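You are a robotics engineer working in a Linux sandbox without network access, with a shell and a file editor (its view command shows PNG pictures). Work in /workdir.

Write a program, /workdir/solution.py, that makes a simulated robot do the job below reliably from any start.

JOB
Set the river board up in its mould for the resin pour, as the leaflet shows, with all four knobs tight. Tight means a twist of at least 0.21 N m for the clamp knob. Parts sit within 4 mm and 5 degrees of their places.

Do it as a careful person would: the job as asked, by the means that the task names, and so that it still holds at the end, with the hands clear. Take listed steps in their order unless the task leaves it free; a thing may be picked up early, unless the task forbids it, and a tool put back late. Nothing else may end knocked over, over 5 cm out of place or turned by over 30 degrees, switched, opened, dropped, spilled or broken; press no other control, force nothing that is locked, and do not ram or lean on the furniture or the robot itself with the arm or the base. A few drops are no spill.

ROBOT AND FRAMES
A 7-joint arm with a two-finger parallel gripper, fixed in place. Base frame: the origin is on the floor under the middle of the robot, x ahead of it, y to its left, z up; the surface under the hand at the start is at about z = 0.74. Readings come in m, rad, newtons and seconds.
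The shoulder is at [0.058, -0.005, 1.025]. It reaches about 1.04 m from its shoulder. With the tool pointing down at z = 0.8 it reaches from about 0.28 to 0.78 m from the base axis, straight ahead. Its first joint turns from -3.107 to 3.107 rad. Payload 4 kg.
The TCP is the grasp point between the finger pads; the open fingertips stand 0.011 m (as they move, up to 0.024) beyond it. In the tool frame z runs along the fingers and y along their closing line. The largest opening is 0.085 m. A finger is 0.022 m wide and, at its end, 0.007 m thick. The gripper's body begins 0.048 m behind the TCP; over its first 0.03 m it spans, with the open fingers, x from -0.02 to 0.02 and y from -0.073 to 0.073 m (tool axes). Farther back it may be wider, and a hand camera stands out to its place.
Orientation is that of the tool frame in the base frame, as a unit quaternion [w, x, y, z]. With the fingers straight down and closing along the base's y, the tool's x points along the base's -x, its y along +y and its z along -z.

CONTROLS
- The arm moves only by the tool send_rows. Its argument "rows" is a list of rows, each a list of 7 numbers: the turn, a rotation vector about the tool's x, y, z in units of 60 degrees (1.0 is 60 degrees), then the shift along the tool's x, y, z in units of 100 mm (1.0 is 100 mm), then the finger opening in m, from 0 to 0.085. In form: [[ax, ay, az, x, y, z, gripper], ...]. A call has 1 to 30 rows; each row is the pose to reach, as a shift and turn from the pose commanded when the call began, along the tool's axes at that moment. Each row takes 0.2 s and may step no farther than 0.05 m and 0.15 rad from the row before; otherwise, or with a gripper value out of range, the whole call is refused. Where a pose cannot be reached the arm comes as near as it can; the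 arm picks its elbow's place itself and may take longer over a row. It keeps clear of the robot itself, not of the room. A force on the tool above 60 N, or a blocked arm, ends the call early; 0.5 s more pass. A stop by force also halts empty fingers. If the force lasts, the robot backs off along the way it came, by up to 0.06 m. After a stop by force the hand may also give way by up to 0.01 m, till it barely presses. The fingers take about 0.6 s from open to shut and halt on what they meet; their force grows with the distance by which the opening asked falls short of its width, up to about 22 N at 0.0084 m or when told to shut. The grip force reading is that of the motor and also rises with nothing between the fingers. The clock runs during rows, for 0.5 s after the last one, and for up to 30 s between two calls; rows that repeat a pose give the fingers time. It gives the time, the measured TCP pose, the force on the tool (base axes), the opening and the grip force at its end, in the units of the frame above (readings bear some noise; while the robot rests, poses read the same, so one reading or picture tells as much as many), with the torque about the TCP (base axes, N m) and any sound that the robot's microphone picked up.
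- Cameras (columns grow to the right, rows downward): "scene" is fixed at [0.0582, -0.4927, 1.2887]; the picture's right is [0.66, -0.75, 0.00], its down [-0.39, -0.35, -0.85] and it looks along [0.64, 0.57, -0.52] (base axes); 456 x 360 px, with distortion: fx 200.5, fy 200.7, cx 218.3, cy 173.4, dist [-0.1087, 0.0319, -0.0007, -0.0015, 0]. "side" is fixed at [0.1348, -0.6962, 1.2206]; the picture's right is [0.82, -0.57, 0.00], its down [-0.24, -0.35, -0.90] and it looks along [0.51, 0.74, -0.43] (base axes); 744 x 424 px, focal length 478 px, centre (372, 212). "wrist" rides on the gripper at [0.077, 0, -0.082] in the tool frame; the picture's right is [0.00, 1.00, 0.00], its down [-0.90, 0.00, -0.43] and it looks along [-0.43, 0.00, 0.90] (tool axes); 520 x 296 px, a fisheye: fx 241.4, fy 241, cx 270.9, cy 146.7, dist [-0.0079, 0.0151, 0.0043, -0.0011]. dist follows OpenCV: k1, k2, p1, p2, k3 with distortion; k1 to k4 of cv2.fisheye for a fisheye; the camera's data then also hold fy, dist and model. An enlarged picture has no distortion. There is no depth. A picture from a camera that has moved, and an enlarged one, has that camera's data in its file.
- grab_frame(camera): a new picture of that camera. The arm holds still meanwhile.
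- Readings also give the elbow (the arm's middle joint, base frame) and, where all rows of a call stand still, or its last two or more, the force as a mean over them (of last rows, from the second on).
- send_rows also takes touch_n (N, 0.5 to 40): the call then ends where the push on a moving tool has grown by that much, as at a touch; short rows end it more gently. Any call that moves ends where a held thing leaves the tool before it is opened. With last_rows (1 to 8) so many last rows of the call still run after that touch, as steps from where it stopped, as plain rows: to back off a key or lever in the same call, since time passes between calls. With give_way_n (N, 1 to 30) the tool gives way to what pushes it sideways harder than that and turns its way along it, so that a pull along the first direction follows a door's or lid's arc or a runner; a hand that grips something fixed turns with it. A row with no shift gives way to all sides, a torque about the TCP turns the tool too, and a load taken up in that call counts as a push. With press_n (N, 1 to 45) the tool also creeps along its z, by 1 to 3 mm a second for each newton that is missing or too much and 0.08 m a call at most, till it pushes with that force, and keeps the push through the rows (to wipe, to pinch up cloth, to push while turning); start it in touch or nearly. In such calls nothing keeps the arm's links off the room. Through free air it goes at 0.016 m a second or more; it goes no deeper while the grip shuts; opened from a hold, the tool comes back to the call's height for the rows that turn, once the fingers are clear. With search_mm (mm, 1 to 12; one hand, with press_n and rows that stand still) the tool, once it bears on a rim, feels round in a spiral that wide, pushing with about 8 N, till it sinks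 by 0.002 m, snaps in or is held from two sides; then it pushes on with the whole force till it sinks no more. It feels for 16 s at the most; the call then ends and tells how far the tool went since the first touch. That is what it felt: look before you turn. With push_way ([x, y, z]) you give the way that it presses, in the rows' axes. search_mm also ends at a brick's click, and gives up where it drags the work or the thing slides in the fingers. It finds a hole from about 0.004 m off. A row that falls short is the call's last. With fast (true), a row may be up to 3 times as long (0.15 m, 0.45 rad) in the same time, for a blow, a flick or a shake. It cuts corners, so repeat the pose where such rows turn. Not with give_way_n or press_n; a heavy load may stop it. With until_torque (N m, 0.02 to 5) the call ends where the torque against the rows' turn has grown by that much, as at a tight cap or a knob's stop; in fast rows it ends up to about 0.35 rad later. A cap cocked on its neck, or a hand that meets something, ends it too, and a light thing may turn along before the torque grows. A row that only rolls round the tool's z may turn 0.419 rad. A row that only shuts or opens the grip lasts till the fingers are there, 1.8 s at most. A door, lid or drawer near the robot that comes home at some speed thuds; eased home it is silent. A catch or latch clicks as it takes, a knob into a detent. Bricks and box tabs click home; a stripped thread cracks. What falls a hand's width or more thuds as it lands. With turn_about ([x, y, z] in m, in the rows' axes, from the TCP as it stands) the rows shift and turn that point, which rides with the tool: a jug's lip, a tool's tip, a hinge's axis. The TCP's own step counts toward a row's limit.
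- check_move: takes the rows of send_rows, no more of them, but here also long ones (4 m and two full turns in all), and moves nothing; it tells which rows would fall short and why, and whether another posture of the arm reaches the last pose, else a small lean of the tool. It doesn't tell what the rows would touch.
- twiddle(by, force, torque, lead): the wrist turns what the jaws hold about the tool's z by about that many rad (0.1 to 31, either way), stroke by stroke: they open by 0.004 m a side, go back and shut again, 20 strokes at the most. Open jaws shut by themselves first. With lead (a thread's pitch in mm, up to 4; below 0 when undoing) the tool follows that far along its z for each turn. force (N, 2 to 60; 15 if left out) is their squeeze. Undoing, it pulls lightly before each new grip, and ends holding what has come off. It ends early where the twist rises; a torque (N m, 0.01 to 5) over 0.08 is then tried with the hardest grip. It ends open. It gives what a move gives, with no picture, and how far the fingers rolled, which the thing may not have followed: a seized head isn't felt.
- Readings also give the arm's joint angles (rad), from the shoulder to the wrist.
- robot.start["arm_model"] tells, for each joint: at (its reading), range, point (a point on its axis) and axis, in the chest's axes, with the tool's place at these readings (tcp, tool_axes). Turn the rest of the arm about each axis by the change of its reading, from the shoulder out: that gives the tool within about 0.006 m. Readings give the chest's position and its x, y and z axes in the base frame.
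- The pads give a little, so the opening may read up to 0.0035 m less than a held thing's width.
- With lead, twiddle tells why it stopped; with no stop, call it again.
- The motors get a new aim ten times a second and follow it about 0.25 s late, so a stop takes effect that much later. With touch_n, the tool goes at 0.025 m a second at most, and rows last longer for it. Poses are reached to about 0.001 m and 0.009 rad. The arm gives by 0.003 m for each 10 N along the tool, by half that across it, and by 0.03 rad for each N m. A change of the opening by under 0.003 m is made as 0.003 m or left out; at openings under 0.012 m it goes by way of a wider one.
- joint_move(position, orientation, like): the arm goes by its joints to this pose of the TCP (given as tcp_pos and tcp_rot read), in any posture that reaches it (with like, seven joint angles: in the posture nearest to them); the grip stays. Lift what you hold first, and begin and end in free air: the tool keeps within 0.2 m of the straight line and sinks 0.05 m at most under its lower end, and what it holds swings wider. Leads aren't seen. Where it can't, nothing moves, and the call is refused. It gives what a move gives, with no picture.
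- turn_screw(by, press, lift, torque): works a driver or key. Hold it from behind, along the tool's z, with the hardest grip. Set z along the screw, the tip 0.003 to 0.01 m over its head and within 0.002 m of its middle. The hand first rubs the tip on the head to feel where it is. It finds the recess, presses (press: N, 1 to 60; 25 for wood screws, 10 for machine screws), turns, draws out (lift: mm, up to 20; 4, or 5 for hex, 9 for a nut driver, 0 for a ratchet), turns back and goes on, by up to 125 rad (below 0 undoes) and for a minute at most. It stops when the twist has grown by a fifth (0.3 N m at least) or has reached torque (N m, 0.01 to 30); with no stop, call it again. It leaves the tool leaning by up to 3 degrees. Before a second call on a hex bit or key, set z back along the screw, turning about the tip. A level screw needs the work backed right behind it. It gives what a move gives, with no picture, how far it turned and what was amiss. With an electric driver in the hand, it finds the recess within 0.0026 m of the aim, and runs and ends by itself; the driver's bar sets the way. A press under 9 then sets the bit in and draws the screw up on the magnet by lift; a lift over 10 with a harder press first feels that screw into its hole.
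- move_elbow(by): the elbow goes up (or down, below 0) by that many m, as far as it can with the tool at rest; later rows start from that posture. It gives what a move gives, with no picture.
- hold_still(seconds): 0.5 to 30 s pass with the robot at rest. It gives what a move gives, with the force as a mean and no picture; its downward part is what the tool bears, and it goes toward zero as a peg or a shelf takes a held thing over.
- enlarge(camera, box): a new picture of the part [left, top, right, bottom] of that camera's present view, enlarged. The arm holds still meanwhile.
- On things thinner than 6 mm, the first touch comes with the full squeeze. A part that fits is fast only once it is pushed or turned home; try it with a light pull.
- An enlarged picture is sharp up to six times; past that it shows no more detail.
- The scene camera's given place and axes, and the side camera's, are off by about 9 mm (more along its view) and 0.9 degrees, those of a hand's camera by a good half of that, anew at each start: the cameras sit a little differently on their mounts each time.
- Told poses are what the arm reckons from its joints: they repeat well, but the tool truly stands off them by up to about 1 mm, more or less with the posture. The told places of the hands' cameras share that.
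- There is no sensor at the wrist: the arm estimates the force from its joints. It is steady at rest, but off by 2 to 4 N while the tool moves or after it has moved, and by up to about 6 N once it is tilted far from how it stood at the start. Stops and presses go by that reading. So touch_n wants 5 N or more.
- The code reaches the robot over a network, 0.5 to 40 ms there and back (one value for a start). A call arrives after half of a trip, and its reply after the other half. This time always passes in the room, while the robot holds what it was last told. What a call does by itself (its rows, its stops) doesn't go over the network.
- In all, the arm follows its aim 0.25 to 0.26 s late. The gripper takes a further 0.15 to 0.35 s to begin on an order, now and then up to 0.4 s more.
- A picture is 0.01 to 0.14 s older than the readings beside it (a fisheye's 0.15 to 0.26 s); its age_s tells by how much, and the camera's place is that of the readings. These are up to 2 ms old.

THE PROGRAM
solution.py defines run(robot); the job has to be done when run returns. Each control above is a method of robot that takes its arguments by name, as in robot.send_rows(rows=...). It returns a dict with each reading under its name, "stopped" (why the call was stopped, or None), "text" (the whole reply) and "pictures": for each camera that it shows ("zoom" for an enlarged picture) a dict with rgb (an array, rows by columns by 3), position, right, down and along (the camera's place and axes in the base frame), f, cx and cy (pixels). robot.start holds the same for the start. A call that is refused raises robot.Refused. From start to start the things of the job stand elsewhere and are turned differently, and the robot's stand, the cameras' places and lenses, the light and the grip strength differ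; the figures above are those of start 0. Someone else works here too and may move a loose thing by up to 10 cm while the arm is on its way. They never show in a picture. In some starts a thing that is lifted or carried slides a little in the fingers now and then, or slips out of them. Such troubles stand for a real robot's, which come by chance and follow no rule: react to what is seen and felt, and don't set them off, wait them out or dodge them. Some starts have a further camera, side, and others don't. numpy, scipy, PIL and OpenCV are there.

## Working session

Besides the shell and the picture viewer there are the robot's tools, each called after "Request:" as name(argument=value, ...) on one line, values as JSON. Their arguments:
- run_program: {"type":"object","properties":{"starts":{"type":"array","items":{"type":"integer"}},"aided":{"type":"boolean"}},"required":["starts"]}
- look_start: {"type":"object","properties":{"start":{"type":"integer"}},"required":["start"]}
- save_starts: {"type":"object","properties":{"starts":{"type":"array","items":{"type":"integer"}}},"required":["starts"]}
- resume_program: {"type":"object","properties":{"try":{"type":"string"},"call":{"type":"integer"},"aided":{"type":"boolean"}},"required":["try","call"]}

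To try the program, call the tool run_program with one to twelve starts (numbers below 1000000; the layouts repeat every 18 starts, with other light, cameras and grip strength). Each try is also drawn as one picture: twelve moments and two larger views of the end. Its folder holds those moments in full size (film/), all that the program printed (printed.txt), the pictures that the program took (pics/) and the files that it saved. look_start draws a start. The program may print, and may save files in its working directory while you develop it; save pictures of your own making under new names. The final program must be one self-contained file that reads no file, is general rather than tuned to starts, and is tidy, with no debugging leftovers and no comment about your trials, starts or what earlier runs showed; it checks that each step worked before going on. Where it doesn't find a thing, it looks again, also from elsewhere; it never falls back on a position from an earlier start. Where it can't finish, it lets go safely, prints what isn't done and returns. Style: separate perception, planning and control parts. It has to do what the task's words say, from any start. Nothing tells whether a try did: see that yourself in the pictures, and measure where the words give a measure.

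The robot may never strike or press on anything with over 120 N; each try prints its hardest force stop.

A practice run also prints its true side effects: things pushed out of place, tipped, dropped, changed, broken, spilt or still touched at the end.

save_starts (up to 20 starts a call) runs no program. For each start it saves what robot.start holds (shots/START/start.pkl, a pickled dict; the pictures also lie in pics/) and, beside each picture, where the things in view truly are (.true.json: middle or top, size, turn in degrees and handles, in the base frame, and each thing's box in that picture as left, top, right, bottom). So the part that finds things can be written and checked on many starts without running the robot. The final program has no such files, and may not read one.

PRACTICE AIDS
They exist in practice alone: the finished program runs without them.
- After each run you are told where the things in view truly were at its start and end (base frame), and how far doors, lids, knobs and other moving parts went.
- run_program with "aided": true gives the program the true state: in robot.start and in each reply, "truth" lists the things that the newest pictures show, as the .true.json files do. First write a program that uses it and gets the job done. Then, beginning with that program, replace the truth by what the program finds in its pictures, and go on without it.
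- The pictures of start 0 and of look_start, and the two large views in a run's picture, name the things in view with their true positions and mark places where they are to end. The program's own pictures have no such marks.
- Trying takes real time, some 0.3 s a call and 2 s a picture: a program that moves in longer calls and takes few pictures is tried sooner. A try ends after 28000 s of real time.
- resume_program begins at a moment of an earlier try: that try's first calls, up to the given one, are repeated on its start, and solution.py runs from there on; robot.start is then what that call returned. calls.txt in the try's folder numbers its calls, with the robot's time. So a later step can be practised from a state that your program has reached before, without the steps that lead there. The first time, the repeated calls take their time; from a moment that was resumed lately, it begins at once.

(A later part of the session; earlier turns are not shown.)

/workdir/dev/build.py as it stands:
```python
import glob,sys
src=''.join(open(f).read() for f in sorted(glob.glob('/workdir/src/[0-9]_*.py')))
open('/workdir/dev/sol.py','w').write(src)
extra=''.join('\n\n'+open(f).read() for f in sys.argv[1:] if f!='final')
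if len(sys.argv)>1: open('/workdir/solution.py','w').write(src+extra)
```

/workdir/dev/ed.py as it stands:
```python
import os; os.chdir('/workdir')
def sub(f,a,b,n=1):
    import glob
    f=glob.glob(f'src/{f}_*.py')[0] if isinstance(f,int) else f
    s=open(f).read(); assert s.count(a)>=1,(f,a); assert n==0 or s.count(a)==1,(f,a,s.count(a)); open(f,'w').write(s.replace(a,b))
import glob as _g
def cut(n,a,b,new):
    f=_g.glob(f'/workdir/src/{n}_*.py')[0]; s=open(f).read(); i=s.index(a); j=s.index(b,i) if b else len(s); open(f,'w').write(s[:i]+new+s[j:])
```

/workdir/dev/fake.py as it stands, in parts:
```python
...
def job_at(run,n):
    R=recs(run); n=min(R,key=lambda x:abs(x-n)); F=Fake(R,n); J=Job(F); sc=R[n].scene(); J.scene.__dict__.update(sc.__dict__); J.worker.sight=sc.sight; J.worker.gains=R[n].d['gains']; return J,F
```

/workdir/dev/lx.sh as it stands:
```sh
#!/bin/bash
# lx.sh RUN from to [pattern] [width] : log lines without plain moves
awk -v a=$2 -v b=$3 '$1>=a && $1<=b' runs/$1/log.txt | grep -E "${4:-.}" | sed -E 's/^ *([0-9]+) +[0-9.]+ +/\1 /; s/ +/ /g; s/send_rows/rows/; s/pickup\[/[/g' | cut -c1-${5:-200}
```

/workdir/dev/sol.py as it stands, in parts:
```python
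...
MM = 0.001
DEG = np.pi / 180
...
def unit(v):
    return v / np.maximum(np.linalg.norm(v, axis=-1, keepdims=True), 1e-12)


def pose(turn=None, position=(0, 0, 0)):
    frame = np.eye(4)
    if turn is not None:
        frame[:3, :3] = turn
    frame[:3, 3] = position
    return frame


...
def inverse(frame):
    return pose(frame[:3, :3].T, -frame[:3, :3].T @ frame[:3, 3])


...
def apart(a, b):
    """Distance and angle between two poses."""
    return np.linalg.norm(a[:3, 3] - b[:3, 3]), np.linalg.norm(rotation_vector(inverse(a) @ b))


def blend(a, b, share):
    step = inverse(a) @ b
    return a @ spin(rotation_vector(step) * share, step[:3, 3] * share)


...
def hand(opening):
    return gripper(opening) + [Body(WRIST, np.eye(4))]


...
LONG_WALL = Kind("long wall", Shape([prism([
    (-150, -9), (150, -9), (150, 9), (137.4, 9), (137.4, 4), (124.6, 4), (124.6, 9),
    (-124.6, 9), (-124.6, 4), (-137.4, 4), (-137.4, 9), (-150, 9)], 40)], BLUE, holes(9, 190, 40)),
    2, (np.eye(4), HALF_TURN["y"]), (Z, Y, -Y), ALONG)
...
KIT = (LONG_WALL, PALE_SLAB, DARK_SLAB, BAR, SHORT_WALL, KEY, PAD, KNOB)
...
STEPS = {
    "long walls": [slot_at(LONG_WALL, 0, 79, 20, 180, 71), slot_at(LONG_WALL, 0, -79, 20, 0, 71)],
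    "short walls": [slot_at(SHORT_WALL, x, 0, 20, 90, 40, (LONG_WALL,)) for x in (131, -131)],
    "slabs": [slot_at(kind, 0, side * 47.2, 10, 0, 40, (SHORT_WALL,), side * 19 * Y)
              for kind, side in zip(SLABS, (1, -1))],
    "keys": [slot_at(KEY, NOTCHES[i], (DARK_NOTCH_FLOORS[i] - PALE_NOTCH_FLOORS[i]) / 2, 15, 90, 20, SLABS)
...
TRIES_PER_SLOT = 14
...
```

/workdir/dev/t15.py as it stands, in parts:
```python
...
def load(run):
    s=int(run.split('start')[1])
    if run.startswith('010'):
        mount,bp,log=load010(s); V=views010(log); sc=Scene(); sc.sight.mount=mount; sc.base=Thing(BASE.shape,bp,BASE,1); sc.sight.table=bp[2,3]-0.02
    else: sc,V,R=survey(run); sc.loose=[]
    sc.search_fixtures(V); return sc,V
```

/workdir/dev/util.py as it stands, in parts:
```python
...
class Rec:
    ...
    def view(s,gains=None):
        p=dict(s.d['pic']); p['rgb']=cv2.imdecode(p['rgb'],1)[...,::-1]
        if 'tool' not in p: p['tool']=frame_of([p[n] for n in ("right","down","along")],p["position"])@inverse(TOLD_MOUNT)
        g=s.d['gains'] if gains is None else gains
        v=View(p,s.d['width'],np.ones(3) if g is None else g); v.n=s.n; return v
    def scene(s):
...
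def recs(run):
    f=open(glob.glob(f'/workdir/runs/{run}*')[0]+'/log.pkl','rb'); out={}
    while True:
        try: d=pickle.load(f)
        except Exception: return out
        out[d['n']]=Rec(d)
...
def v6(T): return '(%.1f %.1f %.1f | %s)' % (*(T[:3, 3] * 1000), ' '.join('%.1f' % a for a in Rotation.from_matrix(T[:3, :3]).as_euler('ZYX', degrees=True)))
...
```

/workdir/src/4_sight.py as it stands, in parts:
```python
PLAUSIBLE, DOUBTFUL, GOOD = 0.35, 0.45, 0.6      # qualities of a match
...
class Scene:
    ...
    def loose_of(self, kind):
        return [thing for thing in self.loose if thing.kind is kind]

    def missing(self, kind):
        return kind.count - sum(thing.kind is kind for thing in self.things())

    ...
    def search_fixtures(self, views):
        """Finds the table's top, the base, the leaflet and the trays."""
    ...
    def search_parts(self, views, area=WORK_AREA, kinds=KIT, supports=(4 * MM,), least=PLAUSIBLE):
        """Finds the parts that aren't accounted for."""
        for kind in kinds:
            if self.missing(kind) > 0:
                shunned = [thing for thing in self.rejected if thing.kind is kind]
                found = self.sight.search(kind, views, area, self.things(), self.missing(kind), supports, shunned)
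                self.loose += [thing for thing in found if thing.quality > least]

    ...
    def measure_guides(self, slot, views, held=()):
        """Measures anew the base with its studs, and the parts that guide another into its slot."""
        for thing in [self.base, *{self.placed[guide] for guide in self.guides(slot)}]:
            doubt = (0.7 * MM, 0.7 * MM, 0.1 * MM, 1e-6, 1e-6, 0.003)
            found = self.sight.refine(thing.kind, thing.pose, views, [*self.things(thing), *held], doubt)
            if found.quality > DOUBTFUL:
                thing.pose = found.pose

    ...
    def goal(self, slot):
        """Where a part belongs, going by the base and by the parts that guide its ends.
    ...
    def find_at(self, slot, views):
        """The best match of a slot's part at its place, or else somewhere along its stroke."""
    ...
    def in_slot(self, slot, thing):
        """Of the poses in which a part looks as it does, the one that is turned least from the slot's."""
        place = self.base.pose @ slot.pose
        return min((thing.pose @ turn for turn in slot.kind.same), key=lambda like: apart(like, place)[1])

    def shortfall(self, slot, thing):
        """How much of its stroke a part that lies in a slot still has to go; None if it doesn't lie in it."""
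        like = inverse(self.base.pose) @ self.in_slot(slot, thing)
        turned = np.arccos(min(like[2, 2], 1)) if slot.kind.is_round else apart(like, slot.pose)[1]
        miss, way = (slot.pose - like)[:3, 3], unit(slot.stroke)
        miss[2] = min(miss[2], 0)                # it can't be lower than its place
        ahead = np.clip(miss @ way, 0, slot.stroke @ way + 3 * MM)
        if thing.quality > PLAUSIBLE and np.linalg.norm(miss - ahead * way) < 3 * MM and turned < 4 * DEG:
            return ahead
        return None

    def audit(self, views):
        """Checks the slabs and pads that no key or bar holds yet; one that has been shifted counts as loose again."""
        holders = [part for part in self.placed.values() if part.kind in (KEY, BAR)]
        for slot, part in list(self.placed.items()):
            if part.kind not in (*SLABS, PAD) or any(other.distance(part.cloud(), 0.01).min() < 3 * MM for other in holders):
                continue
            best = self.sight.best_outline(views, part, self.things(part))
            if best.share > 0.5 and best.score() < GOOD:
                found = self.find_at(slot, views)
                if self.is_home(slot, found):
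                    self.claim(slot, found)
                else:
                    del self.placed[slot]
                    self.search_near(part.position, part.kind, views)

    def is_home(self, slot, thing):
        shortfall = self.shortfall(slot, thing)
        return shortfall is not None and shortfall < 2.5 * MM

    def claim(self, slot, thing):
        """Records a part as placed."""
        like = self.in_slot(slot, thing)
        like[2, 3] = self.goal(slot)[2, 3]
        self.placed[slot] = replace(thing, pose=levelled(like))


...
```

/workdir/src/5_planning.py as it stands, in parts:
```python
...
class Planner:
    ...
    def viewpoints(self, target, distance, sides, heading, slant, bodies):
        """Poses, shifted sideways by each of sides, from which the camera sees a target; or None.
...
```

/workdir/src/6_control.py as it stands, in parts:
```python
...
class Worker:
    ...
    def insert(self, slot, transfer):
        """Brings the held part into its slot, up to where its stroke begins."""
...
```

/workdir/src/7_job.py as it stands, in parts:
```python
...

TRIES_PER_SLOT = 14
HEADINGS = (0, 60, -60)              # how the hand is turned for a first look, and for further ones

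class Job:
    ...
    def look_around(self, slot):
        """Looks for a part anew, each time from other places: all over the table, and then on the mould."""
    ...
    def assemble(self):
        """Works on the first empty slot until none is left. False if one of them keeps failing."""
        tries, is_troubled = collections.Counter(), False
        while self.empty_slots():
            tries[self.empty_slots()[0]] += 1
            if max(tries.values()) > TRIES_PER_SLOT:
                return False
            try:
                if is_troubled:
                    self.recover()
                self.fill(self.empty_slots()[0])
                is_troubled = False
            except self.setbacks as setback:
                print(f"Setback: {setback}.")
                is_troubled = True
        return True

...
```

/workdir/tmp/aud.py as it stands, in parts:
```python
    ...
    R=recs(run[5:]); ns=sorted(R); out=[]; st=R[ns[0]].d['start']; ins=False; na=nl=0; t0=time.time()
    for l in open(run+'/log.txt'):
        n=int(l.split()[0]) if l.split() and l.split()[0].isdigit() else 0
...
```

```bash
cd /workdir && bash dev/lx.sh 027_start43 292 345 '<|!|> fill|moved|review' 200; echo; bash dev/lx.sh 027_start50 440 540 '<|!|> fill|moved|review|> lower|search_mm' 330
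```

```text
292 < in_hand -> key(-0.9 0.1 19.0 | -0.0 0.3 -179.9)q0.71 1.0s
292 moved -0.5 0.1 -0.0 0.1 0.2 -0.0 0.71
295 < lower -> -0.0004 
303 < find_at slot key[48. 6.] -> key(498.8 37.9 776.5 | -1.1 -0.4 -0.3)q0.67 
303 < search key -> [key(498.9 37.4 775.4 | 177.7 -0.0 0.0)q0.71] 
303 ! fill the key doesn't sit fast in its place
303 > fill [slot key[48. 6.]] 
309 review [v306 v309] key(497.4 37.5 775.7 | 178.4 0.0 -0.0)q0.73 gone [] 0.4s
315 < find_at slot key[48. 6.] -> key(499.1 37.9 776.6 | -1.2 -0.5 -1.0)q0.73 
315 < search key -> [key(499.0 37.4 775.4 | 177.7 -0.0 0.0)q0.73] 
315 ! fill the key doesn't sit fast in its place
315 > fill [slot key[48. 6.]] 
321 review [v318 v321] key(497.3 37.5 775.6 | 178.4 0.0 -0.0)q0.71 gone [] 0.3s
327 < find_at slot key[48. 6.] -> key(498.7 38.0 776.1 | -0.9 -0.2 -0.2)q0.64 
327 > fill [slot pad[95. 47.]] 
333 review [v330 v333] pad(580.2 -349.9 757.2 | 2.2 0.0 -0.1)q0.78 gone [] 2.5s
333 < transfer pad(580.2 -349.9 757.2 | 2.2 0.0 -0.1)q0.78 -> transfer[[(0.0 -0.0 19.0 | -30.0 0.0 180.0) w23.6 b15 o45.6 c0.32] goal(537.8 -11.0 789.6 | 29.0 -0.0 0.0) o29.6 c0.81] 
344 < in_hand -> pad(-1.0 0.0 19.3 | -30.0 -0.0 -180.0)q0.57 
344 moved -0.2 0.0 -0.2 0.0 -0.0 -0.0 0.57

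440 < find_at slot pad[-95. -47.] -> pad(406.0 37.8 789.5 | 0.4 0.0 -0.1)q0.81 
440 > fill [slot bar[95. 0.]] 
446 review [v443 v446] bar(559.7 -126.5 756.3 | -0.0 -0.1 5.1)q0.81 gone [] 0.4s
446 < transfer bar(559.7 -126.5 756.3 | -0.0 -0.1 5.1)q0.81 -> transfer[[(0.0 0.0 19.1 | 0.0 0.0 180.0) w21.4 b13 o35.4 c0.88] goal(595.7 85.8 807.6 | 90.1 0.0 0.0) o31.4 c0.93] 
458 < in_hand -> bar(-0.7 -0.3 20.6 | -0.1 -0.3 180.0)q0.86 
458 moved 0.0 -0.3 0.4 -0.0 -0.1 -0.1 0.86
459 > lower [(595.9 86.4 828.2 | 90.0 -0.3 -180.0) 0.0310] 
461 < lower -> 0.0229 
462 . rows 2 {'press_n': 10, 'search_mm': 3} (595.7 86.9 838.7 | 90.5 -0.1 179.3) w22.0 F [-1. -0.7 -1.2] q [-0.2 1.5 0.9 1.3] stopped in row 2: it sank and bears again, or is held from two sides; the commanded pose is now the measured one clock: 746.7 | tcp_pos: [0.5957, 0.0869, 0.8387] | tcp_rot: [0.004, 0.704, 0.71, 0.005] | 
464 < in_hand -> bar(-0.9 0.1 19.0 | -0.1 3.1 180.0)q0.83 1.2s
464 moved -0.2 0.4 -1.6 0.0 3.4 0.0 0.83
468 < in_hand -> bar(-0.9 0.1 18.8 | -0.0 3.3 180.0)q0.85 
468 moved -0.0 -0.1 -0.2 -0.0 0.2 0.0 0.85
469 > lower [(595.8 87.5 826.3 | 90.1 3.3 -180.0) 0.0310] 
471 < lower -> 0.0114 
472 . rows 2 {'press_n': 10, 'search_mm': 3} (594.9 87.9 837.1 | 89.5 2.3 177.8) w22.0 F [ 1.7 -2.2 -1.9] q [-0.2 1.5 0.9 1.2] stopped in row 2: it sank and bears again, or is held from two sides; the commanded pose is now the measured one clock: 767.7 | tcp_pos: [0.5949, 0.0879, 0.8371] | tcp_rot: [0.028, 0.71, 0.704, -0.001] |
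474 < in_hand -> bar(-1.0 0.2 18.4 | -0.2 6.4 180.0)q0.80 1.2s
474 moved -0.1 0.1 -0.4 0.0 3.1 -0.1 0.80
478 < in_hand -> bar(-0.7 0.1 18.2 | -0.2 6.6 180.0)q0.82 
478 moved 0.4 -0.0 -0.2 -0.0 0.2 -0.0 0.82
479 > lower [(595.7 88.2 825.7 | 89.8 6.6 180.0) 0.0310] 
481 < lower -> 0.0180 
482 . rows 2 {'press_n': 10, 'search_mm': 3} (595.3 90.4 836.8 | 89.8 8.4 180.0) w22.0 F [-1.7 -1.7 0.4] q [-0.2 1.4 1. 1.1] stopped in row 2: it sank and bears again, or is held from two sides; the commanded pose is now the measured one clock: 783.4 | tcp_pos: [0.5953, 0.0904, 0.8368] | tcp_rot: [0.052, 0.706, 0.704, -0.052] | 
484 < in_hand -> bar(-0.2 0.1 18.8 | -0.1 6.1 180.0)q0.63 1.1s
484 moved 0.5 -0.1 0.6 -0.0 -0.5 0.1 0.63
488 < in_hand -> bar(-0.1 0.0 19.5 | -0.1 5.7 180.0)q0.82 
488 moved 0.1 -0.0 0.7 -0.0 -0.4 -0.0 0.82
489 > lower [(595.8 87.5 827.1 | 90.0 5.7 -180.0) 0.0310] 
491 < lower -> 0.0316 
492 . rows 2 {'press_n': 10, 'search_mm': 3} (596.1 88.9 837.1 | 90.2 4.5 179.8) w22.0 F [ 0.4 -1.7 -0.1] q [-0.2 1.4 1. 1.2] stopped in row 2: it sank and bears again, or is held from two sides; the commanded pose is now the measured one clock: 796.4 | tcp_pos: [0.5961, 0.0889, 0.8371] | tcp_rot: [0.029, 0.705, 0.708, -0.026] |
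494 < in_hand -> bar(-1.5 0.1 16.6 | -0.1 8.4 180.0)q0.77 1.2s
494 moved -1.4 0.1 -2.9 0.0 2.7 0.0 0.77
495 ! insert the bar didn't go in
495 ! fill the bar didn't go in
498 < in_hand -> bar(-1.4 -0.0 17.7 | -0.1 8.1 180.0)q0.84 1.2s
498 moved 0.2 -0.2 1.1 -0.0 -0.3 -0.1 0.84
498 > lower [(443.8 380.0 776.9 | -0.1 8.1 -180.0) 0.0040] 
500 < lower -> -0.0016 
508 > fill [slot bar[95. 0.]] 
514 review [v511 v514] bar(440.5 379.4 756.4 | -0.2 0.0 -0.0)q0.84 gone [] 0.3s
514 < transfer bar(440.5 379.4 756.4 | -0.2 0.0 -0.0)q0.84 -> transfer[[(0.0 0.0 19.1 | 0.0 0.0 180.0) w21.4 b13 o43.4 c0.52] goal(595.8 85.5 807.7 | 90.1 0.0 0.0) o31.4 c0.57] 
525 < in_hand -> bar(-0.8 0.0 19.9 | -0.1 -0.2 -180.0)q0.84 
525 moved -0.2 0.0 0.5 0.0 -0.2 -0.1 0.84
526 > lower [(595.9 86.3 827.6 | 90.0 -0.2 180.0) 0.0310] 
528 < lower -> 0.0164 
529 . rows 2 {'press_n': 10, 'search_mm': 3} (595.9 88.0 827.7 | 90.3 -0.2 179.9) w22.0 F [-0.7 -2.9 1.7] q [-0.3 1.4 0.9 1.2] stopped in row 2: it sank and bears again, or is held from two sides; the commanded pose is now the measured one clock: 850.9 | tcp_pos: [0.5959, 0.088, 0.8277] | tcp_rot: [-0.001, 0.705, 0.709, 0.002] |
531 < in_hand -> bar(-1.0 0.1 19.9 | -0.0 -0.3 180.0)q0.66 1.3s
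531 moved -0.2 0.0 0.1 -0.0 -0.1 0.1 0.66
539 < find_at slot bar[95. 0.] -> bar(595.6 87.3 807.8 | 90.3 0.0 -0.0)q0.77 
539 > fill [slot bar[-95. 0.]] 
```

```bash
cd /workdir && cat > tmp/e3.py <<'E'
import sys; sys.path.insert(0,'dev')
from ed import *
cut(4, '    def shortfall(self, slot, thing):', '    def audit(', '''    def shortfall(self, slot, thing):
        """How much of its stroke a part that lies in a slot still has to go; None if it doesn't lie in it."""
        like = inverse(self.base.pose) @ self.in_slot(slot, thing)
        place = blend(slot.pose, inverse(self.base.pose) @ self.goal(slot), 0.5)
        turned = np.arccos(min(like[2, 2], 1)) if slot.kind.is_round else apart(like, place)[1]
        miss, way = (place - like)[:3, 3], unit(slot.stroke)
        miss[2] = min(miss[2], 0)                # it can't be lower than its place
        ahead = np.clip(miss @ way, 0, slot.stroke @ way + 3 * MM)
        x, y, z = miss - ahead * way
        return ahead if thing.quality > PLAUSIBLE and max(np.hypot(x, y), abs(z)) < 3 * MM and turned < 4 * DEG else None

''')
sub(7, 'TRIES_PER_SLOT = 14\n', 'TRIES_PER_SLOT, SURVEYS_PER_SLOT = 14, 15\n')
sub(7, 'if max(tries.values()) > TRIES_PER_SLOT:', 'if max(tries.values()) > TRIES_PER_SLOT or self.surveys > SURVEYS_PER_SLOT:')
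sub(7, '''                is_troubled = False
            except''', '''                self.surveys, is_troubled = 0, False
            except''')
E
python tmp/e3.py; cat > tmp/fa.py <<'E'
# find_at on the checking views: true slot quality, next (empty) slot quality, shortfall verdicts
import sys; sys.path.insert(0,'dev')
from util import *
import re
slots=list(itertools.chain(*STEPS.values()))
for run in sys.argv[1:]:
    R=recs(run); out=[]
    for line in open(glob.glob(f'runs/{run}*')[0]+'/log.txt'):
        m=re.match(r'\s*(\d+).*< find_at slot (.*?)\[\s*(\S+)\s+(\S+)\s*\] ->.*q(\S+)',line)
        if not m: continue
        n=int(m[1]); ns=[k for k in sorted(R) if k<=n][-2:]
        slot=min((s for s in slots if s.kind.name==m[2]),key=lambda s:np.linalg.norm(s.pose[:2,3]*1000-(float(m[3]),float(m[4]))))
        sc=R[ns[0]].scene(); V=[R[k].view() for k in ns]
        f=sc.find_at(slot,V); home=sc.is_home(slot,f); s=f'{slot.kind.name[:3]}{float(m[5])*100:.0f}>{f.quality*100:.0f}{"" if home else "!"}'
        i=slots.index(slot)
        if i+1<len(slots) and slots[i+1] not in sc.placed:
            sc.claim(slot,f); e=sc.find_at(slots[i+1],V)
            if e.quality>0.2: s+=f'/{e.quality*100:.0f}{"FALSE" if sc.shortfall(slots[i+1],e) is not None else ""}'
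        out.append(s)
    print(run[-7:],' '.join(out),flush=True)
E
(python tmp/fa.py 027_start25 027_start30 027_start31 027_start37 027_start43 > tmp/a.txt &  python tmp/fa.py 027_start49 027_start50 027_start54 027_start67 027_start70 > tmp/b.txt; wait); cat tmp/a.txt tmp/b.txt
```

```text
start25 lon69>69 lon78>76 sho86>84 sho83>81 pal85>85 dar84>84 key58>57 key76>78 key71>71 pad72>73 pad81>81 pad84>84 pad73>73 bar73>73 bar78>78 kno67>67 kno77>77 kno72>72 kno76>76
start30 lon72>72 lon76>76 sho78>78 sho83>83 pal80>80 dar77>77 key70>70 key71>71 key74>74 pad67>68 pad67>68 pad75>75 pad67>67/75FALSE pad75>75 pad64>64 pad64>64 bar67>68 pad64>64/68FALSE bar69>69 kno63>63 kno71>71 kno68>68 kno70>70 kno72>72
start31 lon76>76 lon74>75 sho83>84 sho80>81 pal82>83 dar81>81 key69>68 key74>74 key62>62 pad73>73 pad72>76 pad71>71/76FALSE pad79>79 pad39>62 pad39>62 bar66>66 pad32>65/66FALSE
start37 lon76>75 lon81>79 sho85>85 sho84>84 pal87>87 dar84>84 key78>78 key78>79 key80>77 pad82>82 pad81>81 pad87>87 pad78>78 bar74>74 bar79>79 kno65>65 kno78>78 kno73>73 kno75>75
start43 lon67>65 lon75>74 sho76>75 sho80>81 pal79>79 dar79>79 key65>65 key75>76 key67>67 key73>75 key64>64 pad70>70 pad78>78 pad78>78 pad69>69 pad80>81 bar64>64 bar66>66 kno66>66 kno71>72 kno68>68 kno61>61
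start49 lon78>77 lon76>76 sho89>90 sho81>80 pal84>84 dar82>82 key72>73! key76>71 key65>65 pad71>71 pad83>83 pad73>74 pad59>63 bar72>73 bar69>68 kno62>62 kno75>75 kno72>72 kno48>48
start50 lon76>76 lon77>78 sho87>85 sho82>78 pal79>79 dar83>83 key70>64 key71>71 key58>57 pad69>69 pad78>78 pad66>67 pad81>81 bar77>76 bar73>72 kno75>75 kno78>78 kno67>67 kno73>73
start54 lon75>75 lon80>81 sho79>78 sho78>77 pal83>83 dar84>84 key75>75 key77>77 key78>78 pad79>79 pad77>78 pad87>87 pad68>73 bar73>74 bar70>70 kno67>67 kno76>76 kno71>71 kno72>72
start67 lon83>83 lon79>80 sho81>85 sho84>84 pal88>88 dar86>86 key75>76 key81>81 key80>81 pad83>83 pad83>82 pad86>86 pad62>66 pad62>66 bar76>76 pad63>66/76FALSE bar78>78 kno72>72 kno77>77 kno71>71 kno55>55
start70 lon74>74 lon79>80 sho84>86 sho87>86 pal85>85 dar84>84 key70>67 key76>77 key73>73 pad76>75 pad85>85 pad77>77 pad85>86 bar73>72 bar72>72 kno64>64 kno72>72 kno72>72 kno62>62
```

```bash
cd /workdir && grep -n 'find_at slot key\|find_at slot.*slab' runs/027_start49/log.txt | cut -c1-150; cat > tmp/d49.py <<'E'
import sys; sys.path.insert(0,'dev')
from util import *
R=recs('027_start49'); ns=[k for k in sorted(R) if k<=379][-2:]
sc=R[ns[0]].scene(); V=[R[k].view() for k in ns]; slot=STEPS['keys'][0]
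for i in range(2):
    f=sc.find_at(slot,V); B=inverse(sc.base.pose)
    print(ns, v6(B@f.pose), v6(slot.pose), v6(B@sc.goal(slot)), sc.shortfall(slot,f), [v6(B@sc.placed[s].pose) for s in STEPS['slabs']])
    sc.measure_guides(slot,V,[f])
E
python tmp/d49.py
```

```text
318: 312  577.4   < find_at slot pale slab[ 0. 47.] -> pale slab(485.7 231.7 771.1 | -89.6 -0.0 0.0)q0.84 1.7s
356: 348  631.1   < find_at slot dark slab[  0. -47.] -> dark slab(390.1 230.9 770.7 | -89.6 0.0 0.1)q0.82 1.7s
388: 379  679.2   < find_at slot key[0. 3.] -> key(440.0 228.2 774.2 | 0.6 0.0 -1.0)q0.72 
417: 407  714.0   < find_at slot key[-48.  -3.] -> key(433.7 277.4 773.5 | 1.7 -0.0 1.2)q0.76 
447: 436  750.2   < find_at slot key[48.  6.] -> key(443.5 181.7 776.8 | 0.6 0.2 -0.2)q0.65 
[376, 379] (2.5 1.6 14.2 | 90.2 -0.1 -0.9) (0.0 2.8 15.0 | 90.0 0.0 0.0) (-0.8 2.5 15.0 | 90.2 0.0 0.0) None ['(-1.0 47.9 10.1 | -0.0 -0.0 -0.0)', '(-0.6 -48.4 10.1 | -0.1 -0.0 -0.0)']
[376, 379] (2.0 1.9 14.2 | 90.2 0.0 -1.0) (0.0 2.8 15.0 | 90.0 0.0 0.0) (1.5 1.4 15.0 | 90.2 0.0 0.0) 0.0 ['(1.3 45.2 10.2 | 0.8 -0.0 -0.0)', '(1.7 -48.0 10.1 | -0.1 -0.0 -0.0)']
```

```bash
cd /workdir && cat > tmp/srch.py <<'E'
# the first search, offline: qualities per kind, new code against the logged run
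import sys; sys.path.insert(0,'dev')
from util import *
for run in sys.argv[1:]:
    f=open(glob.glob(f'runs/{run}*')[0]+'/log.pkl','rb'); L=[Rec(pickle.load(f)) for _ in range(10)]
    old=L[9].scene(); sc=L[9].scene(); V=[r.view(L[9].d['gains']) for r in L[:7]]; t0=time.time()
    sc.loose=[]; sc.search_fixtures(V); sc.search_parts(V); s=''
    for k in KIT:
        s+=f' {k.name[:3]}'
        for t in sc.loose_of(k):
            o=[x for x in old.loose_of(k) if np.linalg.norm(x.position-t.position)<0.005]
            s+=f' {t.quality*100:.0f}'+('' if o and abs(o[0].quality-t.quality)<0.06 else f'(was {o[0].quality*100:.0f})' if o else f'NEW{(t.position*1000).round()}')
        s+=' MISSING'*sc.missing(k)
    print(run[-7:],len(sc.fixtures),s,'%.0fs'%(time.time()-t0),flush=True)
E
(python tmp/srch.py 027_start63 027_start25 027_start30 027_start31 027_start37 027_start43 > tmp/a.txt &  python tmp/srch.py 027_start48 027_start49 027_start50 027_start54 027_start67 027_start70 > tmp/b.txt; wait); cat tmp/a.txt tmp/b.txt
```

```text
start63 3  lon 89NEW[549. 662. 768.] 84NEW[525. 616. 768.] pal 81 dar 78 bar 78 71 sho 72 67 key 85 81 80 pad 81 80 80 69 kno 79 79 75 56 59s
start25 3  lon 79 76 pal 76 dar 77 bar 73 69 sho 62 54 key 79 73 72 pad 76 76 73 73 kno 85 78 78 74 40s
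start30 3  lon 74 71 pal 68 dar 68 bar 64 63 sho 79 56 key 81 67 67 pad 77 73 66 62 kno 75 73 69 54 67s
start31 3  lon 72 59 pal 69 dar 66 bar 58 56 sho 69 60 key 75 68 63 pad 71 64 64 61 kno 68 60 59 54 92s
start37 3  lon 81 78 pal 72 dar 75 bar 72 61 sho 72 62 key 79 75 74 pad 73 72 70 61 kno 81 77 75 63 48s
start43 3  lon 73 72 pal 67 dar 70 bar 64 62 sho 55 55 key 78 70 67 pad 75 72 70 65 kno 77 74 71 65 36s
start48 3  lon 69 66 pal 64 dar 66 bar 57 56 sho 74 52 key 77 69 64 pad 73 69 68 65 kno 71 68 64 52 84s
start49 3  lon 79 68 pal 76 dar 80 bar 70 69 sho 70 60 key 78 77 75 pad 74 74 67 67 kno 80 78 72 55 61s
start50 3  lon 79 76 pal 74 dar 77 bar 73 70 sho 64 60 key 82 71 71 pad 77 74 73 69 kno 81 77 75 73 30s
start54 3  lon 82 71 pal 76 dar 77 bar 75 70 sho 75 68 key 83 82 77 pad 75 74 73 71 kno 78 78 77 76 30s
start67 3  lon 85 69 pal 81 dar 84 bar 76 72 sho 78 72 key 82 76 76 pad 78 76 75 74 kno 85 83 79 59 65s
start70 3  lon 85 82 pal 77 dar 76 bar 75 68 sho 74 68 key 80 75 73 pad 78 77 76 65 kno 74 72 70 65 30s
```

```bash
cd /workdir && python dev/build.py dev/hook.py && cat > tmp/fk.py <<'E'
import sys; sys.path.insert(0,'dev')
from fake import *
J,F=job_at('027_start48',241); P=J.planner
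t=J.scene.loose_of(LONG_WALL)[0]; print(t.is_on_end)
for h in HEADINGS: print([v6(x) for x in P.viewpoints(t.position,0.2+.75*t.shape.radius,(-.04,.04),h,36,hand(.05))])
import io,contextlib
with contextlib.redirect_stdout(io.StringIO()): J.scene.loose.remove(t); J.surveys=0; J.worker.survey=lambda t:[]; J.scene.review=lambda *a:None; J.scene.search_parts=lambda *a,**k:None; J.look_around(STEPS['long walls'][1])
print('ok')
E
python tmp/fk.py
```

```text
True
['(252.7 399.2 1073.8 | 58.9 -36.0 180.0)', '(321.2 357.8 1073.8 | 58.9 -36.0 180.0)']
['(259.4 371.6 1059.1 | 109.9 -24.6 152.8)', '(331.5 381.6 1092.4 | 109.9 -24.6 152.8)']
['(268.9 419.4 1092.4 | 7.9 -24.6 -152.8)', '(293.7 350.9 1059.1 | 7.9 -24.6 -152.8)']
ok
```

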